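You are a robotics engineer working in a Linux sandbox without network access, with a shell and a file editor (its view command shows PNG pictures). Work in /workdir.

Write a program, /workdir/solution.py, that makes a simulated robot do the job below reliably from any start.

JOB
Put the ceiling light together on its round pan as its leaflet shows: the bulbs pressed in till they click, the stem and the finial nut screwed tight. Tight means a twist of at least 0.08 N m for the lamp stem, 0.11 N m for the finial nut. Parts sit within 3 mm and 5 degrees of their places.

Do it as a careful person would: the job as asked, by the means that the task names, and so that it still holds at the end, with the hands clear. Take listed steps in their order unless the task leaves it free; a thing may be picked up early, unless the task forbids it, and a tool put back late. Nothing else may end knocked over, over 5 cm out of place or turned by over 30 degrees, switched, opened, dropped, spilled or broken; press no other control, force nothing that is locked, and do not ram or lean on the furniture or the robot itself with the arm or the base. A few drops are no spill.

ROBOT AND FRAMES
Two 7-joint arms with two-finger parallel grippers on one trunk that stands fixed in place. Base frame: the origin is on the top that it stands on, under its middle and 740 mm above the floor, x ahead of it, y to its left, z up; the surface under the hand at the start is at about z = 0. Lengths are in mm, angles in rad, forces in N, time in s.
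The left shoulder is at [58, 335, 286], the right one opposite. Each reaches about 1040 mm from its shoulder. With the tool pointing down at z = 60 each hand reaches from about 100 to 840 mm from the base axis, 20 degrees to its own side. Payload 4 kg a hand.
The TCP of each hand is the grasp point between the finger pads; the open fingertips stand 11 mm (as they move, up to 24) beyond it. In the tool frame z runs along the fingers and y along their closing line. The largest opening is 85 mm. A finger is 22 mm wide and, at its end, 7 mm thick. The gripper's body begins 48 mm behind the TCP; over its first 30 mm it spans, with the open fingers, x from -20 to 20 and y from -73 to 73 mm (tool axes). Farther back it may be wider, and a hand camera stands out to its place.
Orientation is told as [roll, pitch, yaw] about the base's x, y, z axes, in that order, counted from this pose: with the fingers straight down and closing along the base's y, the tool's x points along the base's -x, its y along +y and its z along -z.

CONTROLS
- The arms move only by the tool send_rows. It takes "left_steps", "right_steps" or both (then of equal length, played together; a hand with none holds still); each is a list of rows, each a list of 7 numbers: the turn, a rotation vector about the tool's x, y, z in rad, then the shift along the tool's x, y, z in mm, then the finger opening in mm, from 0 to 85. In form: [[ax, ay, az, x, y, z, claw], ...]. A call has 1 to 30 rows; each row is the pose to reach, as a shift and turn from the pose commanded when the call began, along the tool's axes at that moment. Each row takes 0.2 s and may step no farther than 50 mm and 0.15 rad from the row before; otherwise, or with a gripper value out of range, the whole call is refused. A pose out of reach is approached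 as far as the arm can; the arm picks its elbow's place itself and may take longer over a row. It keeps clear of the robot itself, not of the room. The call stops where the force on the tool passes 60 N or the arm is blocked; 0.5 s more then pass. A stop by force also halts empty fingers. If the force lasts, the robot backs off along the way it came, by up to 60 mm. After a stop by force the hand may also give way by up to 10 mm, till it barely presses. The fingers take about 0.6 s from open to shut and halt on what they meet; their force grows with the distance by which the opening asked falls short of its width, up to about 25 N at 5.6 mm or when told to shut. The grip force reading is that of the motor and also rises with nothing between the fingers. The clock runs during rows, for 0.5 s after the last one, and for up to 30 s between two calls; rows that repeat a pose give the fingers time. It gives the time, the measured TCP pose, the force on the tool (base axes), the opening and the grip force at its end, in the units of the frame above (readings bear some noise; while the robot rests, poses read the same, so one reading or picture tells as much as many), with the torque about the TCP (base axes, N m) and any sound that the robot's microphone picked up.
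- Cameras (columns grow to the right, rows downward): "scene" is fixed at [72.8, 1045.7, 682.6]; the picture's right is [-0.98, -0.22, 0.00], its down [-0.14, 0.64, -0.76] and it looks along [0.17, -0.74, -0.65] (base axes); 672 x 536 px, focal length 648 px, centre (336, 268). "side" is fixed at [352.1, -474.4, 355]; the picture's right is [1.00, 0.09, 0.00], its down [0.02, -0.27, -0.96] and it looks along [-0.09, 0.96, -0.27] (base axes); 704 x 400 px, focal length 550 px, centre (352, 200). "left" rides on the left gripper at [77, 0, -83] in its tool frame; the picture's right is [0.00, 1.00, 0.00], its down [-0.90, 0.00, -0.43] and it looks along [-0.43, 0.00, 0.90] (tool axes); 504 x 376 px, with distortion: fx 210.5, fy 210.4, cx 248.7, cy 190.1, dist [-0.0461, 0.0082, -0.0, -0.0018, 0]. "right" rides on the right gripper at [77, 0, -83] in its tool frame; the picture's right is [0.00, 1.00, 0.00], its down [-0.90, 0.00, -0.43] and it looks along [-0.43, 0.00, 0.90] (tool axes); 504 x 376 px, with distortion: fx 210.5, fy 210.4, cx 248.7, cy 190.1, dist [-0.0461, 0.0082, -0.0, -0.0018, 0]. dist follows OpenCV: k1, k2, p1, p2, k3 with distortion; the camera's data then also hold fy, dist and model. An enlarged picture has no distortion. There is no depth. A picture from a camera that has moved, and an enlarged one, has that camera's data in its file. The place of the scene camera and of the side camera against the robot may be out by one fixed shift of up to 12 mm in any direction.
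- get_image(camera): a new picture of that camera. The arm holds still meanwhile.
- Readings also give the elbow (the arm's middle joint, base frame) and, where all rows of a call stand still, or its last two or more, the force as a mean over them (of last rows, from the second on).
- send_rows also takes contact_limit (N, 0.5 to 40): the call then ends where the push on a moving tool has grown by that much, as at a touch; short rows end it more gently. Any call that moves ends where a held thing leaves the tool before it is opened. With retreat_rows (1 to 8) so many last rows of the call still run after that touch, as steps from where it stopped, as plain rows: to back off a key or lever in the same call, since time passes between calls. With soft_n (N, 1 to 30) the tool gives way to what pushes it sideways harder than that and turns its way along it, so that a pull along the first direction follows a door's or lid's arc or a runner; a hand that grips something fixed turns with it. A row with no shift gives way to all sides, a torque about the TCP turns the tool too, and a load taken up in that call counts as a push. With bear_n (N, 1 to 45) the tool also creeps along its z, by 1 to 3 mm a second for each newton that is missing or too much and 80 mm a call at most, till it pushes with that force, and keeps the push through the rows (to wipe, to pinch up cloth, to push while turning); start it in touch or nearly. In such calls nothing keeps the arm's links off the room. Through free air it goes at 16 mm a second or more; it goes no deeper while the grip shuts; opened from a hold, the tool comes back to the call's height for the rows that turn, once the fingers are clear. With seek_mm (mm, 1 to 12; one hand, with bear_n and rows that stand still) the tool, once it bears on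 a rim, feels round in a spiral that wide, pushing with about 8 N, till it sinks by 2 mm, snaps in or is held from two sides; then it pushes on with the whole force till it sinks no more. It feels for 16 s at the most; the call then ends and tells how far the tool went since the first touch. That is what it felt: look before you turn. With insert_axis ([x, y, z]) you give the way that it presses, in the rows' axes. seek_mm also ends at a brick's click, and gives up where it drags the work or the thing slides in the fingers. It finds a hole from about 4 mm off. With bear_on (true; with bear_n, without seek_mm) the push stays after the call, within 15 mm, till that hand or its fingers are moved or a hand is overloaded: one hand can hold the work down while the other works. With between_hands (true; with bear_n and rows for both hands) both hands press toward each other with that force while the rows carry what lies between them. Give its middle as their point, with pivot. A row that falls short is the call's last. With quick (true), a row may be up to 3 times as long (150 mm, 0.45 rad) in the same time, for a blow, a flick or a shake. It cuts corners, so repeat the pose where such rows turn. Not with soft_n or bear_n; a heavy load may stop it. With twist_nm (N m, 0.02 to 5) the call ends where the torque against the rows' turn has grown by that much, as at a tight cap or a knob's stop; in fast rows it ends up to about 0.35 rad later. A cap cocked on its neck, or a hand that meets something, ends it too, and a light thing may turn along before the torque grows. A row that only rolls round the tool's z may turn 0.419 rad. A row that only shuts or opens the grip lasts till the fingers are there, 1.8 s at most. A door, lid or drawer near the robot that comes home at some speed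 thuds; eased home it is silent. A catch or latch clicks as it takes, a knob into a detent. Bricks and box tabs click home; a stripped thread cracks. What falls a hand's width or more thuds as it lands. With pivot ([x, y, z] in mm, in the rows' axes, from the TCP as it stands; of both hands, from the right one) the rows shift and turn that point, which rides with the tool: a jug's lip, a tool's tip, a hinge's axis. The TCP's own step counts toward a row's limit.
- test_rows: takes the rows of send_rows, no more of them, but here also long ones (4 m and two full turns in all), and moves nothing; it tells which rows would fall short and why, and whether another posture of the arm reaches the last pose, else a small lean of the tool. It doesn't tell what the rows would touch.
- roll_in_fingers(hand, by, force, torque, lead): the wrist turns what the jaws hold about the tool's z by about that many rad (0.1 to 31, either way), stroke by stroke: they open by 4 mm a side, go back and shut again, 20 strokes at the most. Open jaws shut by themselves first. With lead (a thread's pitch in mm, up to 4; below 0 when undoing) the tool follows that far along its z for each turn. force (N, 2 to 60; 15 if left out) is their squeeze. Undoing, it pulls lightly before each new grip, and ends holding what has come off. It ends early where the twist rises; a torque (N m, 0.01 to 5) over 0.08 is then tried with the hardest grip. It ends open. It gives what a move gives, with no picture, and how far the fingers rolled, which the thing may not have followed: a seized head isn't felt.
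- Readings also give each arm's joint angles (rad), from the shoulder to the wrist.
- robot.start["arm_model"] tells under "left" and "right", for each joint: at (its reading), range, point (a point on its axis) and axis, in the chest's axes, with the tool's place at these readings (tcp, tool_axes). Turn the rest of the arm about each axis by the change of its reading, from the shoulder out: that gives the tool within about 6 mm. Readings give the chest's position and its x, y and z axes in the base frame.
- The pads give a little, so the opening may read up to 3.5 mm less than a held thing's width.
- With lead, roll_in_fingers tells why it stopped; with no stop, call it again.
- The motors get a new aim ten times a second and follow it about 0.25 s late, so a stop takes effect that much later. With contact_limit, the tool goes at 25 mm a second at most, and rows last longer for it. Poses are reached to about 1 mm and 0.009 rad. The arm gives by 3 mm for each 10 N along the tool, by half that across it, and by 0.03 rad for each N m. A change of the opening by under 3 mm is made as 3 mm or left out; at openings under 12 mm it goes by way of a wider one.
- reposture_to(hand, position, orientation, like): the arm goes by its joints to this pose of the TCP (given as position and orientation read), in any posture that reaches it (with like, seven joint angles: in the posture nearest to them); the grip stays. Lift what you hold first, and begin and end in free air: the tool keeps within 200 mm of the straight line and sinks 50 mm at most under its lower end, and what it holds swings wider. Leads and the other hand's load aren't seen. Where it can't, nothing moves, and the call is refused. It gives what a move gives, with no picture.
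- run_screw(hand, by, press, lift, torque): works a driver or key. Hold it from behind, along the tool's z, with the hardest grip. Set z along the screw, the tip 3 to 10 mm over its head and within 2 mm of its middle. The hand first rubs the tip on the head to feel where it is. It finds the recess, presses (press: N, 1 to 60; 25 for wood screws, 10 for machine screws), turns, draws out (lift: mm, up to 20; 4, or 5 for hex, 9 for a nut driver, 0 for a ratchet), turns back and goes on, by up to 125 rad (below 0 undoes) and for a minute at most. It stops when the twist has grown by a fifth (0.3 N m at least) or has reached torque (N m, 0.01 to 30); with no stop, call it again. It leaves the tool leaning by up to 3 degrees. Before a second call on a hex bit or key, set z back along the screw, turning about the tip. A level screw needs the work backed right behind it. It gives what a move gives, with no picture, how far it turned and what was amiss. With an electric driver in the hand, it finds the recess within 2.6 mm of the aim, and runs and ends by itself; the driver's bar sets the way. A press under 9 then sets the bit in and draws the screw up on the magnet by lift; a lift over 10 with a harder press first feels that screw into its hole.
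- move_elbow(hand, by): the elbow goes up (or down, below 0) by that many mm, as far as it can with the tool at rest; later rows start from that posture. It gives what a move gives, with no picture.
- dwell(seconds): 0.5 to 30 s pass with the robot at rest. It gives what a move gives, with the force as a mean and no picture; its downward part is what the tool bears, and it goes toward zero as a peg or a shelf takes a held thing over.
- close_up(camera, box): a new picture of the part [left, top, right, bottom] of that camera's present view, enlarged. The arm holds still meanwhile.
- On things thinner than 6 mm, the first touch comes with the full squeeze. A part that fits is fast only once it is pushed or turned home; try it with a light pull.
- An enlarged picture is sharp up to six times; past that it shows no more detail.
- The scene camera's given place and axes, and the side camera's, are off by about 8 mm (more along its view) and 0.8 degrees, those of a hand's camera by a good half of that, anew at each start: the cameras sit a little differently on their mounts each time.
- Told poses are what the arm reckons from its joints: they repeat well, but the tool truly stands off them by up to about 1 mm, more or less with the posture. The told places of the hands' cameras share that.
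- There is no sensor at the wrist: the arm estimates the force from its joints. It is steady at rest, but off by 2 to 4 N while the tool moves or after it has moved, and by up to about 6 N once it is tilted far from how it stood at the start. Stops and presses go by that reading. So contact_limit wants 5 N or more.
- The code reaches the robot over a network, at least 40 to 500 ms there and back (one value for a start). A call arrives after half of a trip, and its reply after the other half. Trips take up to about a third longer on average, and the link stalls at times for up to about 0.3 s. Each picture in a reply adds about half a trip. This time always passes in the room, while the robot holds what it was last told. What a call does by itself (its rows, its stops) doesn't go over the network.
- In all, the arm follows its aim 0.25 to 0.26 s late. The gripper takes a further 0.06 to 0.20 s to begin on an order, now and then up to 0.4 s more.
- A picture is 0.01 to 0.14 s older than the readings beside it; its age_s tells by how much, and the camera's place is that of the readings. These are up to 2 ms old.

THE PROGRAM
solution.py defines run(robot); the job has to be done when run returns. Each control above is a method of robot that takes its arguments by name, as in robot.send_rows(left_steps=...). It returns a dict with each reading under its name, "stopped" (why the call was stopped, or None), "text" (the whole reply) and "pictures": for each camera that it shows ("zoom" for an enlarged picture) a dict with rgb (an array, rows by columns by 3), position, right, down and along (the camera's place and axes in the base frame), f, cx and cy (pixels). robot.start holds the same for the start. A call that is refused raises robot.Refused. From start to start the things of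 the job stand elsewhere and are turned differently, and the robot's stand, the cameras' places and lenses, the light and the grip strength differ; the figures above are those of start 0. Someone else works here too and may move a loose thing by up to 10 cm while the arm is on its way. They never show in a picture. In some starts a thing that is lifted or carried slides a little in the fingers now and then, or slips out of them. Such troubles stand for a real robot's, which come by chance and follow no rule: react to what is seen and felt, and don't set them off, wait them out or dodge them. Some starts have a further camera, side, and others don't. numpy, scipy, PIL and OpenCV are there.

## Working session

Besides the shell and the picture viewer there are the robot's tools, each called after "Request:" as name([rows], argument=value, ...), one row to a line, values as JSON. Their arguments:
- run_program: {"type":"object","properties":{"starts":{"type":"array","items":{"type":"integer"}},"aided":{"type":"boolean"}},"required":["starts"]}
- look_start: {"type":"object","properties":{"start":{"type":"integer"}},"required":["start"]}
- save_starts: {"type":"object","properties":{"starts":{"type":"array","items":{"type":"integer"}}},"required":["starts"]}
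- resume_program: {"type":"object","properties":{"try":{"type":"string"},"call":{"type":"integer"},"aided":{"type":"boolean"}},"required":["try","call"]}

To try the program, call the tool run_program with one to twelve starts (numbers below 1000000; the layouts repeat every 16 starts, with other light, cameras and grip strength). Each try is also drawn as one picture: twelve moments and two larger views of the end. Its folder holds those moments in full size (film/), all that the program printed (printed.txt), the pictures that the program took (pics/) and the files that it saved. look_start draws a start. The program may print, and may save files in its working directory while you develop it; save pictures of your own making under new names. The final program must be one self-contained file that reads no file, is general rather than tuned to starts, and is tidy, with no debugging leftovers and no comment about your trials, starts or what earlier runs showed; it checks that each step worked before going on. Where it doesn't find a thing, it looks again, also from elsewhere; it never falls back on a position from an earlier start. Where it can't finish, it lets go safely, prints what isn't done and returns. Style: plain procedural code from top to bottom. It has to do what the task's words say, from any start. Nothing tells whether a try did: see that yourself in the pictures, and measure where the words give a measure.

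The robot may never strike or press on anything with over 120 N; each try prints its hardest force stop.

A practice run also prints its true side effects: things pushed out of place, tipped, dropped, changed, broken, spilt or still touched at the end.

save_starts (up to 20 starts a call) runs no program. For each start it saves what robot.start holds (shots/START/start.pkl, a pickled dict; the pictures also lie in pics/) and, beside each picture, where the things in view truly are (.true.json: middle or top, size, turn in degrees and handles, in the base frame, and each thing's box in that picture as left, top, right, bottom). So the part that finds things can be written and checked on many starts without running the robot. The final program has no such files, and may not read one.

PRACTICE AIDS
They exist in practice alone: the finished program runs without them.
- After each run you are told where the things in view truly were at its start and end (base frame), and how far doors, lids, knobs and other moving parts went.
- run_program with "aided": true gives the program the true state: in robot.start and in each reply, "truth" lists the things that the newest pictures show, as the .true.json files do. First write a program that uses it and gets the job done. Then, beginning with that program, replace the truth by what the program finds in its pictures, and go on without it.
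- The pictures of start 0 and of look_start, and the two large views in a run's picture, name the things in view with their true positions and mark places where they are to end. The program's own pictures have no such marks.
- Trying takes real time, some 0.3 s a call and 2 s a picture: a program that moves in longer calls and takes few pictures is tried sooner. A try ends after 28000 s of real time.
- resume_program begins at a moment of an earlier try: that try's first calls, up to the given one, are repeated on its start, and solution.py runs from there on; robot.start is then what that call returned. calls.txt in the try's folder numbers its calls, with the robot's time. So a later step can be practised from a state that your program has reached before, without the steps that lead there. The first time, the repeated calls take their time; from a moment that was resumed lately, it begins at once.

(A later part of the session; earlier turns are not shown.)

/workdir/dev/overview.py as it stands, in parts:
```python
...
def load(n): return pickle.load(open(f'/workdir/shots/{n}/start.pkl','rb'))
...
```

```bash
cd /workdir && cat src/c_vision.py src/d_calib.py src/e_parts.py
```

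```text
# ---------------------------------------------------------------- pictures

def project(view, points):
    seen = apply(inverse(view["camera"]), points)
    return view["centre"] + view["f"] * seen[..., :2] / np.maximum(seen[..., 2:], 1.0)


def on_plane(view, pixels, z):
    flat = (pixels - view["centre"]) / view["f"]
    ray = np.concatenate([flat, np.ones_like(flat[..., :1])], -1) @ view["camera"][:3, :3].T
    return view["camera"][:3, 3] + ray * (z - view["camera"][2, 3]) / np.minimum(ray[..., 2:], -1e-3)


def sample(image, pixels):
    """The image's values at the pixels, 0 outside it."""
    flat = np.clip(pixels, -9, 9999).reshape(-1, 2).astype(np.float32)
    grid = np.resize(flat, (len(flat) // 1024 + 1, 1024, 2))
    values = cv2.remap(image, grid, None, cv2.INTER_LINEAR).reshape(-1, *image.shape[2:])
    return values[:len(flat)].reshape(pixels.shape[:-1] + image.shape[2:])


def inside(view, pixels, border=2):
    return ((pixels > border) & (pixels < vec(*view["colour"].shape[1::-1]) - 1 - border)).all(-1)


def as_view(picture, hand):
    """A picture with its true camera pose, and the tool's pose as it was taken."""
    left, _, right = np.linalg.svd(np.array([picture["right"], picture["down"], picture["along"]]).T)
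    tool = frame(picture["position"], left @ right) @ inverse(CAMERA)
    colour = cv2.GaussianBlur(picture["rgb"].astype(np.float32), (0, 0), 0.8)
    return {"tool": tool, "camera": tool @ MOUNT[hand], "f": picture["f"], "colour": colour,
            "centre": vec(picture["cx"], picture["cy"]) - 0.5, "tone": 2 * np.sqrt(colour + 4)}


def picture_of(robot, hand, box):
    return as_view(robot.close_up(camera=hand, box=[float(edge) for edge in box])["pictures"]["zoom"], hand)


def look(robot, hand, point, span):
    """An enlarged picture that shows about span mm around the point."""
    seen = apply(inverse(told(hand) @ MOUNT[hand]), point)
    flat, size, f = seen[:2] / max(seen[2], 1), LENS[hand]["size"], LENS[hand]["f"]
    half = size / 2 * np.clip(f * span / max(seen[2], 1) / size[1], 1 / 6, 1)
    middle = np.clip(LENS[hand]["centre"] + f * flat * (1 - 0.04 * min(flat @ flat, 2)), half, size - half)
    return picture_of(robot, hand, [*(middle - half), *(middle + half)])


# ---------------------------------------------------------------- fitting outlines to pictures
# An outline is an array of rows: a point on an edge, and the edge's direction there.

def line(a, b, count=6):
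    s = (np.arange(count)[:, None] + 0.5) / count
    a, b = vec(*a), vec(*b)
    return np.hstack([a + s * (b - a), np.tile(unit(b - a), (count, 1))])


def circle(radius, z, count=36):
    a = np.arange(count) * 2 * np.pi / count
    zero = np.zeros(count)
    return np.column_stack([radius * np.cos(a), radius * np.sin(a), zero + z, -np.sin(a), np.cos(a), zero])


def rectangle(centre, length, width, count=5):
    corners = vec(*centre) + np.array([[1, 1, 0], [-1, 1, 0], [-1, -1, 0], [1, -1, 0]]) * vec(length, width, 0) / 2
    sides = zip(corners, np.roll(corners, -1, 0))
    return np.vstack([line(0.92 * a + 0.08 * b, 0.08 * a + 0.92 * b, count) for a, b in sides])


def placed(pose, outline):
    return np.hstack([apply(pose, outline[:, :3]), outline[:, 3:] @ pose[:3, :3].T])


def traced(view, outline):
    """The outline's pixels and the directions across it."""
    pixels = project(view, outline[..., :3])
    along = unit(project(view, outline[..., :3] + 0.1 * outline[..., 3:]) - pixels)
    return pixels, along[..., ::-1] * vec(-1, 1)


def edge_field(view, blur):
    """Per pixel, the edge's direction as a doubled angle; sharp edges count alike whatever their contrast."""
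    if ("field", blur) not in view:
        gx, gy = (cv2.Sobel(view["tone"], cv2.CV_32F, *order) / 8 for order in ((1, 0), (0, 1)))
        xx, yy, xy = (gx * gx).mean(-1), (gy * gy).mean(-1), (gx * gy).mean(-1)
        field = np.dstack([xx - yy, 2 * xy]) / (xx + yy + 0.04)[..., None]
        view["field", blur] = cv2.GaussianBlur(field, (0, 0), blur) * max(1.0, 0.6 * blur)
    return view["field", blur]


def edge_score(view, outlines, blur=1.0):
    """How well the picture's edges agree with each outline, up to about 1."""
    pixels, normal = traced(view, outlines)
    field = sample(edge_field(view, blur), pixels)
    agreement = field[..., 0] * (normal[..., 0] ** 2 - normal[..., 1] ** 2) + field[..., 1] * 2 * normal.prod(-1)
    return np.minimum(agreement, 1.0).mean(-1)


def grid(*axes):
    return np.stack(np.meshgrid(*axes, indexing="ij"), -1).reshape(-1, len(axes))


def shift_scores(views, outline_in, shifts, blur):
    """The edge score of an outline at each of the shifts."""
    steps = np.hstack([shifts, 0 * shifts])[:, None]
    parts = np.array_split(steps, len(steps) // 1500 + 1)
    return np.mean([np.concatenate([edge_score(view, outline_in(view) + part, blur) for part in parts])
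                    for view in views], 0)


def nearest_edges(view, outline, reach):
    """For each point of the outline, the clearest edge within reach (pixels) across it."""
    pixels, normal = traced(view, outline)
    steps = np.arange(-reach - 1, reach + 1.1, 0.5)
    across_edge = pixels[:, None] + steps[:, None] * normal[:, None]
    along = (normal[:, ::-1] * vec(-1, 1))[:, None]
    profile = sum(sample(view["colour"], across_edge + k * along) for k in (-2, -1, 0, 1, 2)) / 5
    slope = norm(profile[:, 2:] - profile[:, :-2]) / np.sqrt(3)
    low, mid, high = slope[:, :-2], slope[:, 1:-1], slope[:, 2:]
    peaks = np.sqrt(mid) * (mid >= low) * (mid >= high) * np.exp(-0.5 * (steps[2:-2] / reach) ** 2)
    at = np.arange(len(pixels)), peaks.argmax(1)
    offset = steps[2:-2][at[1]] + 0.25 * (low[at] - high[at]) / np.minimum(low[at] - 2 * mid[at] + high[at], -1e-6)
    found = (peaks[at] > 0.9) & inside(view, across_edge[:, 0]) & inside(view, across_edge[:, -1])
    return pixels + offset[:, None] * normal, normal, found * np.minimum(1.0, mid[at] / 4)


def fit_outline(views, outline_of, guess, spread, reaches=(6, 4, 2.5, 2)):
    """The parameters near the guess that lay outline_of(parameters, view) on the pictures' edges,
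    and the share of the outline that then lies on an edge."""
    guess = best = vec(*guess)
    for reach in reaches:
        edges = [nearest_edges(view, outline_of(best, view), reach) for view in views]

        def gaps(parameters):
            return np.concatenate([((project(view, outline_of(parameters, view)[:, :3]) - pixels) * normal).sum(1)
                                   for view, (pixels, normal, _) in zip(views, edges)])

        weight = np.concatenate([edge[2] for edge in edges])
        best = least_squares(lambda x: np.append(gaps(x) * weight, (x - guess) / spread), best,
                             loss="cauchy", f_scale=reach / 4, x_scale=spread, max_nfev=12).x
    visible = np.concatenate([edge[1].any(1) for edge in edges])
    return best, np.sum((abs(gaps(best)) < 1.0) & (weight > 0.2)) / visible.sum()


# ---------------------------------------------------------------- the hand cameras' true mounts

def gripper_outline():
    """Edges of the open pads and of the palm, in the tool frame."""
    edges = []
    for s in (1, -1):
        edges += [line((-10.8, s * 42.84, -24), (-10.8, s * 42.84, 3), 12),
                  line((-6, s * 42.84, 11.2), (6, s * 42.84, 11.2), 6),
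                  line((11.36, s * 44.33, -25), (11.36, s * 44.33, 5), 12),
                  line((11.36, s * 49.4, -25), (11.36, s * 49.4, 5), 12),
                  line((11.36, s * 45.3, -26.48), (11.36, s * 49, -26.48), 4),
                  line((10, s * 45.3, 9.59), (10, s * 48.8, 9.59), 4),
                  line((10.93, s * 8.5, -48.8), (10.93, s * 14.7, -48.8), 8),
                  line((10.93, s * 15.39, -49.3), (10.93, s * 15.39, -51.1), 5),
                  line((10.93, s * 7.07, -49.01), (10.93, s * 0.8, -50.7), 8)]
    return np.vstack(edges)


def gripper_pictures(robot, hand):
    centre, f = LENS[hand]["centre"], LENS[hand]["f"]
    boxes = [(-0.85, 0.05, -0.08, 0.62), (0.06, 0.05, 0.83, 0.62), (-0.4, 0.31, 0.37, 0.88)]
    return [picture_of(robot, hand, np.tile(centre, 2) + f * vec(*box)) for box in boxes]


def measure_mount(hand, views):
    """Sets MOUNT from pictures of the hand's own open fingers; tells whether they fitted."""
    edges = gripper_outline()
    views = [dict(view, camera=CAMERA) for view in views]
    shift = np.zeros(3)
    for step, count, blur in ((1.5, 10, 5.0), (0.5, 4, 2.5)):
        shifts = shift + grid(*[np.arange(-count, count + 1) * step] * 3)
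        shift = shifts[shift_scores(views, lambda view: edges, shifts, blur).argmax()]

    def error(x):
        return CAMERA @ frame(x[:3], turn(x[3:])) @ inverse(CAMERA)

    best, share = fit_outline(views, lambda x, view: placed(error(x), edges), [*shift @ CAMERA[:3, :3], 0, 0, 0],
                              vec(5, 5, 5, 0.01, 0.01, 0.01), (8, 6, 4, 3, 2))
    MOUNT[hand] = inverse(error(best)) @ CAMERA
    return share > 0.22



# ---------------------------------------------------------------- the parts' shapes
# A part's frame has its z along the part's axis and its origin at the lower end.

SOCKETS = [43.1 * level(np.radians(120 * k - 90)) for k in range(3)]
SOCKET_TOP = 29.7
FINIAL = [(0, 11.65), (11.4, 11.65), (11.5, 12.7), (24.5, 12.7), (24.6, 9), (28.5, 4.3), (33, 5.75), (38.5, 2.5)]


def shown(outline, seen):
    return outline * np.where(np.arange(6) < 3, 1.0, np.reshape(seen, (-1, 1)))


def silhouette(profile, pose, view, step=2.5):
    """Both flanks of a turned shape, given by heights and radii, as the camera sees them."""
    eye = apply(inverse(pose), view["camera"][:3, 3])
    heights, radii = np.array(profile, float).T
    h = np.arange(heights[0] + step / 2, heights[-1], step)
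    r = np.interp(h, heights, radii)
    slope = (np.interp(h + 0.01, heights, radii) - r) / 0.01
    half = np.arccos(np.clip((r - slope * (h - eye[2])) / norm(eye[:2]), -1, 1))
    a, h, r, slope = np.append(heading(eye) + half, heading(eye) - half), *(np.tile(v, 2) for v in (h, r, slope))
    points = np.column_stack([r * np.cos(a), r * np.sin(a), h])
    along = unit(np.cross(np.column_stack([np.cos(a), np.sin(a), -slope]), points - eye))
    return placed(pose, np.hstack([points, along]))


def arc(radius, z, pose, view, near=True, count=9, width=1.2):
    """The part of a circle about the part's axis that is nearest to the camera, or farthest from it."""
    a = heading(apply(inverse(pose), view["camera"][:3, 3])) + np.linspace(-width, width, count) + (0 if near else np.pi)
    zero = np.zeros(count)
    return placed(pose, np.column_stack([radius * np.cos(a), radius * np.sin(a), zero + z, -np.sin(a), np.cos(a), zero]))


def pan_outline(pose, view):
    tops = [rectangle(socket + SOCKET_TOP * EZ, *size) for socket in SOCKETS for size in ((21.14, 17.11), (14.7, 5.53))]
    return placed(pose, np.vstack(tops))


def reflector_outline(pose, view):
    holes = [rectangle(socket + 2 * EZ, 22.84, 18.81) for socket in SOCKETS]
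    return placed(pose, np.vstack([circle(74.45, 2, 60), circle(14.5, 40, 20), circle(10.7, 40, 20), *holes]))


def blade_edges(eye):
    """The edges of a bulb's chamfered blade; those that the eye can't see have no direction."""
    corners = np.array([[1, 1], [-1, 1], [-1, -1], [1, -1]]) / 2
    tiers = np.array([np.column_stack([corners * size, np.full(4, z)])
                      for size, z in (((11.8, 2.35), 0), ((13.9, 4.75), 2.9), ((13.9, 4.75), 10.8))])
    after = np.roll(tiers, -1, 1)
    front = (np.cross(after - tiers, np.roll(tiers, -1, 0) - tiers) * (eye - tiers)).sum(-1) > 0
    edges = []
    for k in range(4):
        edges += [(tiers[0, k], after[0, k], 7 - 5 * (k % 2), front[0, k] or eye[2] < 0),
                  (tiers[2, k], after[2, k], 5 - 3 * (k % 2), front[1, k]),
                  *((tiers[j, k], tiers[j + 1, k], 3 + 2 * j, front[j, k] or front[j, k - 1]) for j in (0, 1))]
    return np.vstack([shown(line(a, b, count), seen and eye[2] < 10.8) for a, b, count, seen in edges])


def bulb_outline(pose, view):
    eye = apply(inverse(pose), view["camera"][:3, 3])
    cap, middle = vec(10.5, 10.5, 7.3), 53.5 * EZ
    toward = unit((eye - middle) / cap)
    side = unit(np.cross(EZ, toward))
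    a = np.linspace(0.1, np.pi - 0.1, 15)[:, None]
    rim = np.cos(a) * side + np.sin(a) * np.cross(toward, side)
    top = np.hstack([middle + cap * (0.997 * rim + toward / norm((eye - middle) / cap)), unit(cap * np.cross(toward, rim))])
    return np.vstack([placed(pose, np.vstack([top, blade_edges(eye)])), silhouette([(11, 10.5), (53, 10.5)], pose, view),
                      arc(10.5, 26.3, pose, view), arc(10.5, 10.8, pose, view),
                      shown(arc(10.5, 10.8, pose, view, near=False), eye[2] < 10.8)])


def finial_outline(pose, view):
    return np.vstack([silhouette(FINIAL, pose, view, 1.5), arc(11.65, 0, pose, view)])


def ring_outline(pose, view):
    return placed(pose, np.vstack([circle(21.1, 7, 36), circle(4.77, 7, 16)]))


def dome_outline(pose, view):
    return placed(pose, np.vstack([circle(19.6, 117.8, 36), circle(5.54, 117.8, 20)]))


def lying(position, toward):
    """The pose of a part that lies with its axis along the heading."""
    return frame(position, np.array([np.cross(EZ, level(toward)), EZ, level(toward)]).T)


def fit_part(views, outline_of, pose, shift, spin, reaches=(8, 5, 3, 2)):
    """The pose near the given one that fits the pictures; shift and spin tell how far it may go on its own axes."""
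    def moved(x):
        return pose @ frame(x[:3], turn(x[3:]))

    best, share = fit_outline(views, lambda x, view: outline_of(moved(x), view), np.zeros(6),
                              np.maximum(vec(*shift, *spin), 1e-4), reaches)
    return moved(best), share


def rolled(pose, angle):
    return pose @ frame(np.zeros(3), turn(EZ * angle))


def search_part(views, outline_of, poses, shifts, blur=2.0):
    """The best of the poses, at the best of the shifts (on the base's axes)."""
    scores = np.array([shift_scores(views, lambda view: outline_of(pose, view), shifts, blur) for pose in poses])
    which, where = np.unravel_index(scores.argmax(), scores.shape)
    return shifted(poses[which], shifts[where])


def tip_of(width):
    """How far the fingertips stand beyond the TCP."""
    return 24.2 - 13 * ((width / 2 - 5) / 37.5) ** 2
```

```bash
cd /workdir && cat exp/dbg.py exp/e14.py dev/env.py build.py; cat runs/019_start19/log.txt | tail -30
```

```text
import pickle, time
LOG = []
OUT = open('log.txt', 'a', buffering=1)
def log(*a): print(*a, file=OUT)
_play = play
def show(tag, h, r):
    extra = {k: v for k, v in r.items() if not k.startswith(('left_', 'right_', 'chest', 'truth', 'pictures', 'text', 'stopped', 'left joints', 'right joints')) and k != 't'}
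    log('  ', r['t'], tag, h[0], r[h + '_position'], r[h + '_orientation'], 'w', r[h + '_width'], 'g', r[h + '_gripper_force'], 'F', r[h + '_ft_force'], 'Tz', r[h + '_ft_torque'][2], 'q', np.round(r[h + '_joint angles'], 1).tolist()[2:], 'el', int(r[h + '_elbow'][2]), r['stopped'] or '', extra or '')
def play(robot, hand, poses, **options):
    out = _play(robot, hand, poses, **options)
    show('play%s' % (options or ''), hand, NOW)
    return out
_as_view = as_view
def as_view(picture, hand): return dict(_as_view(picture, hand), picture=picture, hand=hand)
def keep(name, v):
    LOG.append(dict(name=name, pic=v['picture'], tool=v['tool'], hand=v['hand'], mount=MOUNT[v['hand']].copy(), tools={h: told(h) for h in HANDS}, widths={h: opening(h) for h in HANDS}))
    cv2.imwrite(name + '.png', v['picture']['rgb'][..., ::-1]); return v
def done():
    pickle.dump(LOG, open('log.pkl', 'wb'))
def truth(robot, name, cam='scene'):
    r = robot.get_image(camera=cam)['truth']
    r = r['things'] if isinstance(r, dict) else r
    return [t for t in r if t['name'] == name]
def begin(robot):
    take_readings(robot.start if 't' in robot.start else robot.dwell(seconds=0.5))
    for h in HANDS:
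        AIM[h] = told(h); CLAW[h] = 85 if NOW[h + '_gripper_force'] < 3 else 0; MOUNT[h] = CAMERA.copy(); LENS[h] = dict(size=vec(504, 376), centre=vec(248.7, 190.1), f=210.5)
def go(robot, h, pose, z=240):
    a = at_height(AIM[h], max(z, AIM[h][2, 3])); b = at_height(pose, max(z, pose[2, 3]))
    move(robot, h, a, *across(h, a, b), pose)
def park(robot, h):
    go(robot, h, pointing_down(vec(300, 620 * SIDE[h], 330), 0.8 * SIDE[h]))
def scene_zoom(robot, cam, P, span, name):
    c = robot.get_image(camera=cam)['pictures'][cam]; v = dict(camera=frame(c['position'], np.array([c['right'], c['down'], c['along']]).T), f=c['f'], centre=vec(c['cx'], c['cy']), origin=c['position']); u = project(v, np.array(P, float))
    size = vec(*c['rgb'].shape[1::-1]); half = size / 2 * min(1, c['f'] * span / norm(np.array(P) - v['origin']) / size[1]); u = np.clip(u, half, size - half)
    p = robot.close_up(camera=cam, box=[float(b) for b in [*(u - half), *(u + half)]])['pictures']['zoom']
    cv2.imwrite(name + '.png', p['rgb'][..., ::-1]); LOG.append(dict(name=name, pic=p, tools={h: told(h) for h in HANDS}))
def calib(robot):
    for h in HANDS: park(robot, h)
    for h in HANDS:
        go(robot, h, pointing_down(vec(440, 200 * SIDE[h], 260), 0.0, -0.55))
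        log(measure_mount(h, gripper_pictures(robot, h)), h, np.round(MOUNT[h], 5).tolist())
        park(robot, h)
def things(robot):
    T = {}
    r = robot.get_image(camera='scene')['truth']
    for t in (r['things'] if isinstance(r, dict) else r): T.setdefault(t['name'], []).append(t)
    return T
def draw(name, v, outline=None):
    keep(name, v)
    im = v['picture']['rgb'].copy(); im = np.ascontiguousarray(im)
    if outline is not None:
        for u in project(v, outline[norm(outline[:, 3:]) > .5, :3]):
            if np.isfinite(u).all() and abs(u).max() < 5000: cv2.circle(im, tuple(np.round(u).astype(int)), 1, (255, 0, 0), -1)
    cv2.imwrite(name + '.png', im[..., ::-1]); return v
def P(pose): return np.round(pose[:3, 3], 2).tolist(), np.round(np.degrees(rotvec(pose[:3, :3])), 2).tolist()
def upright(t, z=0): return frame(vec(t['centre'][0], t['centre'][1], z), turn(EZ * np.radians(t['yaw'])))
M3 = dict(left=np.array([[0.00026,-0.90394,-0.42768,76.9223],[1,0.00081,-0.00109,0.88042],[0.00133,-0.42768,0.90394,-82.77664],[0,0,0,1]]), right=np.array([[-2e-05,-0.90066,-0.43455,75.85817],[0.99998,-0.00288,0.00592,3.83633],[-0.00659,-0.43454,0.90064,-81.75841],[0,0,0,1]]))
def refit(robot, h, name, outline_of, pose, centre, span, shift, spin, reaches=(8, 5, 3, 2), rolls=(0,), ext=0):
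    v = look(robot, h, apply(pose, vec(*centre)), span)
    if ext: pose = search_part([v], outline_of, [rolled(pose, r) for r in rolls], grid(*[np.arange(-ext, ext + .1, .5)] * 2, [0]) @ v['camera'][:3, :3].T)
    out, share = fit_part([v], outline_of, pose, shift, spin, reaches); draw(name, v, outline_of(out, v)); log(name, P(out), round(share, 2))
    return out, v
def run(robot):
    begin(robot); calib(robot); k = 0
    for h, ys in (('left', (680, 450, 225, 0)), ('right', (-680, -450, -225))):
        for x, y in [(260, y) for y in ys] + [(480, y) for y in ys[::-1]]:
            go(robot, h, pointing_down(vec(x, y, 300), 0.0), 300)
            for box in ((0, 0, 306, 228), (198, 0, 504, 228)):
                keep(f's{k:02d}', picture_of(robot, h, box)); k += 1
        park(robot, h)
    done()
import glob, pickle, json, sys, os
import numpy as np
np.set_printoptions(suppress=True, linewidth=200, precision=2)
for _f in sorted(glob.glob('/workdir/src/*.py')): exec(compile(open(_f).read(), _f, 'exec'))
for _h in HANDS: MOUNT[_h] = CAMERA.copy()
def loadlog(run): return {e['name']: e for e in pickle.load(open(f'/workdir/runs/{run}/log.pkl', 'rb'))}
def V(e, mount=None):
    h = e['hand']; m = e['mount'] if mount is None else mount
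    MOUNT[h] = m if m.shape == (4, 4) else CAMERA
    return as_view(e['pic'], h)
def overlay(v, outline=None, k=1, col=(255, 0, 0), im=None, gain=1.0):
    if im is None: im = cv2.resize(np.clip(v['colour'] * gain, 0, 255).astype(np.uint8), None, fx=k, fy=k, interpolation=cv2.INTER_CUBIC)
    if outline is not None:
        for u in project(v, outline[:, :3]):
            if np.isfinite(u).all() and abs(u).max() < 5000: cv2.circle(im, tuple(np.round((u + .5) * k - .5).astype(int)), 1, col, -1)
    return im
def sheet(ims, cols, name='a', scale=1):
    h = max(i.shape[0] for i in ims); w = max(i.shape[1] for i in ims); M = np.zeros(((len(ims) + cols - 1) // cols * h, cols * w, 3), np.uint8)
    for k, i in enumerate(ims): M[k // cols * h:k // cols * h + i.shape[0], k % cols * w:k % cols * w + i.shape[1]] = i
    cv2.imwrite(f'/workdir/view/{name}.png', cv2.resize(M, None, fx=scale, fy=scale, interpolation=cv2.INTER_AREA)[..., ::-1])
def truth_of(n):
    out = {}
    for f in glob.glob(f'/workdir/shots/{n % 16}/pics/*.true.json'):
        for t in json.load(open(f))['things']: out[(t['name'], tuple(t['centre']))] = t
    return list(out.values())
import sys, glob
parts = sorted(glob.glob('/workdir/src/*.py')) + ['/workdir/' + a for a in sys.argv[1:]]
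open('/workdir/solution.py', 'w').write(''.join(open(p).read() for p in parts))
import py_compile; py_compile.compile('/workdir/solution.py', cfile='/tmp/x.pyc', doraise=True)
   11.5 play l [299.9, 620.1, 330.0] [0.005, 0.002, -2.342] w 85.1 g 0.0 F [-0.3, 2.0, -0.4] Tz 0.02 q [-0.3, 1.6, 0.0, 1.4, 0.0] el 700  
   21.8 play r [299.5, -619.6, 329.5] [-0.004, -0.003, 2.344] w 85.1 g 0.1 F [-0.9, 0.0, 0.5] Tz -0.25 q [0.4, 1.6, -0.1, 1.4, 0.2] el 701  
   25.9 play l [439.8, 199.6, 259.8] [0.003, 0.548, -3.14] w 85.1 g 0.1 F [-0.6, 0.0, 1.1] Tz 0.07 q [-1.6, 2.2, 0.1, 0.5, -0.4] el 700  
True left [[0.0051, -0.90576, -0.4238, 74.36861], [0.99998, 0.00344, 0.00466, -1.01574], [-0.00276, -0.42381, 0.90576, -85.0722], [0.0, 0.0, 0.0, 1.0]]
   32.4 play l [299.8, 620.2, 330.2] [0.0, 0.002, -2.342] w 85.1 g 0.2 F [-0.6, -1.1, 0.5] Tz 0.07 q [-0.2, 1.6, 0.0, 1.4, 0.1] el 700  
   36.4 play r [439.8, -199.2, 259.9] [0.0, 0.551, 3.14] w 85.1 g 0.1 F [1.5, 1.0, -0.1] Tz -0.22 q [-0.6, 2.2, 0.6, 0.5, -1.0] el 707  
True right [[-0.00706, -0.90208, -0.43153, 81.35874], [0.99997, -0.00471, -0.00652, 0.05812], [0.00384, -0.43156, 0.90209, -84.83998], [0.0, 0.0, 0.0, 1.0]]
   42.6 play r [298.9, -620.3, 329.9] [0.0, 0.004, 2.34] w 85.1 g 0.2 F [0.9, 0.6, 0.3] Tz -0.16 q [0.5, 1.6, -0.1, 1.4, 0.2] el 700  
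   45.6 play l [260.4, 679.8, 300.0] [-0.002, -0.004, 3.142] w 85.1 g 0.2 F [0.3, -0.6, -0.3] Tz 0.16 q [-0.3, 1.6, 0.1, 1.3, 1.0] el 693  
   49.1 play l [259.9, 449.7, 299.5] [0.0, 0.003, -3.138] w 85.1 g 0.2 F [-0.2, -0.9, -0.4] Tz -0.01 q [-0.4, 2.0, -0.1, 1.3, 0.7] el 700  
   52.9 play l [259.5, 224.6, 299.8] [0.004, 0.002, 3.141] w 85.1 g 0.0 F [0.5, -0.2, -0.9] Tz -0.04 q [-0.9, 2.0, -0.3, 1.3, -0.0] el 683  
   56.5 play l [259.6, -0.0, 298.9] [-0.002, -0.002, -3.14] w 85.1 g 0.0 F [0.7, 0.0, 0.3] Tz 0.12 q [-1.7, 1.6, -0.5, 1.5, -0.4] el 649  
   59.9 play l [479.7, 0.5, 299.7] [-0.004, 0.0, 3.141] w 85.1 g 0.1 F [0.8, -1.1, 0.2] Tz 0.14 q [-2.0, 1.1, -0.7, 1.7, -0.2] el 587  
   63.3 play l [480.0, 225.6, 300.4] [0.002, -0.002, 3.14] w 85.1 g 0.0 F [0.7, -0.8, 0.0] Tz 0.09 q [-1.9, 1.5, -0.5, 1.5, 0.3] el 640  
   66.8 play l [480.1, 450.1, 299.4] [0.002, -0.002, 3.14] w 85.1 g 0.1 F [0.7, -1.5, 0.1] Tz -0.1 q [-1.9, 1.5, -0.5, 1.5, 0.8] el 642  
   70.3 play l [481.0, 586.7, 300.8] [-0.004, 0.002, -3.124] w 85.1 g 0.0 F [0.3, 1.0, 0.7] Tz 0.01 q [-1.5, 1.3, -0.9, 1.8, 1.3] el 539  {'left hand out of reach, approached as far as the arm can': 'row 6 (row 6: joint 1 at its end (1 is at the shoulder); short by 28.0 mm and 0.0 rad)'}
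```

```bash
cd /workdir && python3 -c "
import pickle, numpy as np
s=pickle.load(open('shots/3/start.pkl','rb'))
print(s.keys())
import pprint
pprint.pprint(s['arm_model'], width=200)
for n in range(16):
    s=pickle.load(open(f'shots/{n}/start.pkl','rb'))
    print(n, s['left_position'], s['left_joint angles'], s['right_position'], s['right_joint angles'], list(s['pictures']))
"; cat runs/019_start16/log.txt | cut -c1-200
```

```text
dict_keys(['stopped', 'text', 't', 'left_position', 'left_orientation', 'left_ft_force', 'left_ft_torque', 'left_width', 'left_gripper_force', 'left_joint angles', 'left_elbow', 'right_position', 'right_orientation', 'right_ft_force', 'right_ft_torque', 'right_width', 'right_gripper_force', 'right_joint angles', 'right_elbow', 'chest position', 'chest axes', 'pictures', 'arm_model'])
{'left': {'at': [-0.23161, 0.2899, -0.75817, 1.7106, 0.21066, 1.2247, 2.56371],
          'axis': [[0.0, 0.0, -1.0], [-0.2296, 0.9733, 0.0], [0.2782, 0.0656, 0.9583], [0.4745, 0.858, -0.1965], [0.7882, -0.5136, -0.3391], [0.546, 0.8378, 0.0002], [0.0002, 0.0001, -1.0]],
          'point': [[60.0, 330.0, -128.3], [58.8, 335.2, 0.0], [115.8, 355.2, 201.6], [171.3, 363.6, 404.5], [332.6, 251.1, 335.1], [416.0, 196.5, 299.1], [415.9, 196.4, 131.7]],
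          'range': [[-3.05433, 3.05433], [-2.19911, 2.19911], [-3.05433, 3.05433], [0.03491, 2.53073], [-3.05433, 3.05433], [-2.04204, 2.04204], [-3.05433, 3.05433]],
          'slides': [False, False, False, False, False, False, False],
          'tcp': [416.0, 196.4, -10.4],
          'tool_axes': [[-1.0, -0.0004, -0.0002], [-0.0004, 1.0, 0.0001], [0.0002, 0.0001, -1.0]]},
 'right': {'at': [0.19844, 0.44052, -0.50824, 1.52123, 0.22113, 1.23779, 2.40245],
           'axis': [[0.0, 0.0, 1.0], [-0.1972, 0.9804, 0.0], [-0.418, -0.0841, -0.9046], [-0.6038, 0.7696, 0.2075], [-0.6986, -0.6363, 0.3272], [-0.6733, 0.7394, 0.0003], [0.0005, 0.0, 1.0]],
           'point': [[60.0, -330.0, -128.3], [61.1, -335.3, 0.0], [150.3, -323.8, 190.3], [234.3, -301.2, 382.0], [376.1, -163.7, 315.1], [450.0, -96.2, 280.4], [449.8, -96.0, 113.0]],
           'range': [[-3.05433, 3.05433], [-2.19911, 2.19911], [-3.05433, 3.05433], [0.03491, 2.53073], [-3.05433, 3.05433], [-2.04204, 2.04204], [-3.05433, 3.05433]],
           'slides': [False, False, False, False, False, False, False],
           'tcp': [449.7, -96.0, -29.1],
           'tool_axes': [[-1.0, 0.0005, 0.0005], [0.0005, 1.0, 0.0], [-0.0005, 0.0, -1.0]]}}
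0 [452.6, 600.7, 270.5] [-0.325, 0.443, 0.436, 1.436, -0.188, 1.302, -2.368] [376.1, 20.6, 245.5] [0.82, 0.436, -0.019, 1.499, 0.009, 1.204, 2.3] ['scene', 'right', 'left', 'side']
1 [446.4, 501.0, 290.0] [0.007, 0.314, 0.585, 1.581, -0.18, 1.3, -2.538] [376.2, -5.0, 328.9] [0.805, 0.344, 0.012, 1.365, -0.003, 1.433, 2.349] ['scene', 'right', 'left', 'side']
2 [461.3, 287.2, 277.0] [2.34, -0.852, 1.412, 1.682, 0.838, 1.616, 2.182] [445.9, -111.4, 270.0] [0.112, 0.419, -0.59, 1.527, 0.239, 1.269, 2.407] ['scene', 'right', 'left', 'side']
3 [415.8, 196.3, 275.3] [-0.232, 0.29, -0.757, 1.71, 0.211, 1.225, 2.564] [449.6, -95.9, 256.6] [0.199, 0.44, -0.508, 1.522, 0.222, 1.237, 2.402] ['scene', 'right', 'left', 'side']
4 [463.6, 593.9, 295.9] [-0.253, 0.449, 0.524, 1.361, -0.223, 1.389, -2.368] [451.2, 91.2, 284.7] [0.855, 0.667, 0.079, 0.976, -0.049, 1.501, 2.351] ['scene', 'right', 'left', 'side']
5 [387.6, 504.5, 298.1] [-0.131, 0.169, 0.431, 1.714, -0.075, 1.272, -2.564] [372.2, 57.7, 247.0] [0.89, 0.494, -0.002, 1.4, 0.002, 1.248, 2.251] ['scene', 'right', 'left', 'side']
6 [519.3, 250.0, 244.8] [-0.33, 0.553, -0.81, 1.499, 0.41, 1.265, 2.611] [416.8, -193.8, 339.8] [-0.497, 0.393, -1.237, 1.538, 0.372, 1.475, 2.389] ['scene', 'right', 'left', 'side']
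7 [456.4, 598.6, 289.4] [-0.291, 0.44, 0.48, 1.388, -0.201, 1.361, -2.367] [376.0, 7.9, 329.8] [0.826, 0.365, 0.016, 1.33, -0.005, 1.445, 2.332] ['scene', 'right', 'left', 'side']
8 [393.2, 375.4, 303.7] [1.833, -0.576, 1.386, 1.812, 0.569, 1.464, 2.597] [376.3, 4.7, 260.5] [0.817, 0.398, 0.009, 1.508, -0.003, 1.236, 2.335] ['scene', 'right', 'left', 'side']
9 [432.0, 539.1, 305.4] [-0.063, 0.318, 0.627, 1.532, -0.19, 1.353, -2.436] [375.1, 33.2, 286.5] [0.853, 0.428, 0.0, 1.377, 0.0, 1.337, 2.288] ['scene', 'right', 'left', 'side']
10 [457.8, 608.1, 255.2] [-0.372, 0.469, 0.379, 1.438, -0.176, 1.267, -2.375] [373.5, 45.1, 328.7] [0.867, 0.431, -0.009, 1.234, 0.003, 1.477, 2.267] ['scene', 'right', 'left', 'side']
11 [499.2, 311.7, 288.6] [-0.705, 0.707, -1.393, 1.487, 0.695, 1.52, 2.464] [435.3, -148.3, 286.5] [-0.04, 0.358, -0.682, 1.574, 0.234, 1.292, 2.464] ['scene', 'right', 'left', 'side']
12 [467.6, 276.9, 296.8] [-0.625, 0.49, -1.159, 1.562, 0.454, 1.391, 2.566] [441.4, -127.7, 286.8] [0.014, 0.394, -0.684, 1.527, 0.255, 1.311, 2.417] ['scene', 'right', 'left', 'side']
13 [471.8, 270.6, 256.8] [-0.618, 0.581, -1.213, 1.639, 0.56, 1.318, 2.454] [430.3, -162.1, 277.7] [-0.134, 0.36, -0.77, 1.627, 0.262, 1.262, 2.459] ['scene', 'right', 'left', 'side']
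14 [412.4, 628.6, 322.0] [-0.408, 0.382, 0.452, 1.361, -0.164, 1.438, -2.286] [373.3, 48.1, 311.2] [0.883, 0.442, 0.01, 1.276, -0.005, 1.426, 2.269] ['scene', 'right', 'left', 'side']
15 [454.9, 599.5, 262.0] [-0.342, 0.449, 0.4, 1.452, -0.178, 1.276, -2.384] [451.2, 87.5, 282.0] [0.85, 0.661, 0.075, 0.993, -0.045, 1.489, 2.356] ['scene', 'right', 'left', 'side']
   5.6 play l [299.4, 620.0, 329.8] [0.001, 0.0, -2.342] w 85.2 g 0.0 F [1.1, -1.9, -0.8] Tz -0.06 q [0.8, 1.6, -0.1, 1.4, 0.2] el 699  
   14.8 play r [299.8, -619.8, 330.6] [-0.002, -0.002, 2.34] w 85.2 g 0.1 F [0.4, 1.6, 0.0] Tz 0.02 q [0.9, 1.6, -0.2, 1.4, 0.3] el 696  
   18.4 play l [439.2, 199.8, 259.8] [-0.002, 0.551, 3.14] w 85.2 g 0.1 F [-0.6, 2.2, -0.4] Tz -0.22 q [-0.2, 2.2, 0.6, 0.5, -1.0] el 706  
True left [[-0.0006, -0.90236, -0.43101, 79.42839], [1.0, 0.00045, -0.00235, 0.98015], [0.00232, -0.43101, 0.90236, -84.66223], [0.0, 0.0, 0.0, 1.0]]
   23.7 play l [299.5, 619.9, 329.4] [0.0, 0.002, -2.344] w 85.2 g 0.0 F [-0.5, -1.5, 0.9] Tz -0.08 q [0.8, 1.6, -0.1, 1.4, 0.2] el 699  
   27.4 play r [440.0, -199.4, 260.5] [0.004, 0.548, -3.138] w 85.2 g 0.0 F [2.6, -1.9, -0.8] Tz 0.13 q [-0.1, 2.2, 0.5, 0.5, -0.9] el 707  
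True right [[-0.00371, -0.90658, -0.42204, 80.06782], [0.99994, 0.00088, -0.0107, -4.31228], [0.01007, -0.42206, 0.90653, -88.97059], [0.0, 0.0, 0.0, 1.0]]
   32.6 play r [299.2, -620.0, 331.1] [0.0, 0.0, 2.339] w 85.2 g 0.1 F [-0.1, 1.5, -0.4] Tz 0.05 q [0.9, 1.6, -0.2, 1.4, 0.3] el 697  
   35.4 play l [259.8, 680.2, 299.3] [0.0, 0.0, 3.138] w 85.2 g 0.0 F [-0.1, -0.7, 1.5] Tz 0.01 q [0.7, 1.6, -0.2, 1.3, 1.2] el 691  
   38.1 play l [258.9, 449.8, 300.0] [-0.007, 0.002, 3.142] w 85.2 g 0.1 F [-0.3, 1.0, 0.7] Tz -0.12 q [0.4, 2.0, 0.1, 1.3, 0.4] el 699  
   41.2 play l [259.8, 225.4, 299.6] [0.002, 0.002, -3.14] w 85.2 g 0.1 F [0.5, -0.5, -0.3] Tz -0.06 q [-0.2, 2.0, -0.0, 1.3, -0.4] el 698  
   43.9 play l [259.5, -0.0, 299.7] [-0.005, 0.0, 3.14] w 85.2 g 0.0 F [-0.8, 1.2, 0.5] Tz -0.09 q [-0.5, 1.6, 0.1, 1.3, -1.2] el 694  
   46.8 play l [480.1, 0.2, 299.8] [0.0, -0.002, -3.14] w 85.2 g 0.1 F [-1.2, -0.3, -0.2] Tz -0.05 q [-0.4, 1.1, 0.2, 1.5, -0.8] el 638  
   49.5 play l [479.4, 225.8, 299.6] [0.002, 0.0, 3.14] w 85.2 g 0.0 F [-0.3, -0.7, 0.7] Tz 0.08 q [-0.3, 1.5, 0.1, 1.3, -0.3] el 685  
   52.2 play l [479.4, 450.4, 299.3] [0.0, 0.002, 3.14] w 85.2 g 0.2 F [-1.0, -0.2, 0.7] Tz -0.01 q [-0.2, 1.5, 0.1, 1.3, 0.2] el 684  
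   54.9 play l [479.4, 680.3, 299.8] [0.0, 0.0, -3.138] w 85.2 g 0.0 F [-0.3, -0.5, 1.3] Tz 0.0 q [-0.1, 1.1, 0.1, 1.5, 0.6] el 634  
   57.6 play l [299.1, 620.0, 329.9] [-0.004, 0.002, -2.342] w 85.2 g 0.0 F [1.3, 0.8, -0.6] Tz -0.09 q [0.0, 1.6, -0.0, 1.4, 0.1] el 700  
   60.5 play r [260.2, -680.5, 300.3] [-0.002, -0.006, 3.141] w 85.2 g 0.0 F [0.5, -0.4, 0.7] Tz 0.05 q [0.8, 1.6, -0.2, 1.3, 1.3] el 687  
   63.2 play r [259.3, -449.8, 300.4] [0.002, -0.002, -3.142] w 85.2 g 0.1 F [-0.8, 0.8, 0.6] Tz 0.03 q [0.4, 2.0, 0.1, 1.3, 0.4] el 699  
   66.3 play r [259.6, -224.8, 300.4] [0.002, 0.005, 3.14] w 85.2 g 0.0 F [-0.3, 1.0, -1.5] Tz -0.07 q [-0.1, 2.0, -0.0, 1.3, -0.4] el 700  
   69.0 play r [480.2, -225.2, 300.2] [0.0, -0.006, 3.136] w 85.2 g 0.0 F [-0.7, 0.3, -1.4] Tz -0.03 q [0.0, 1.5, -0.0, 1.3, -0.2] el 686  
   71.8 play r [479.5, -450.4, 300.2] [0.003, 0.0, 3.142] w 85.2 g 0.1 F [0.4, 1.4, -0.5] Tz 0.07 q [0.2, 1.5, -0.0, 1.3, 0.3] el 685  
   74.7 play r [479.8, -680.4, 300.2] [-0.001, -0.002, 3.138] w 85.2 g 0.0 F [0.9, 0.7, 0.3] Tz 0.1 q [0.2, 1.1, -0.1, 1.5, 0.8] el 634  
   77.4 play r [299.6, -620.1, 331.0] [-0.002, -0.002, 2.342] w 85.2 g 0.0 F [0.0, -1.7, -1.2] Tz 0.09 q [0.4, 1.6, -0.1, 1.4, 0.2] el 700  
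```

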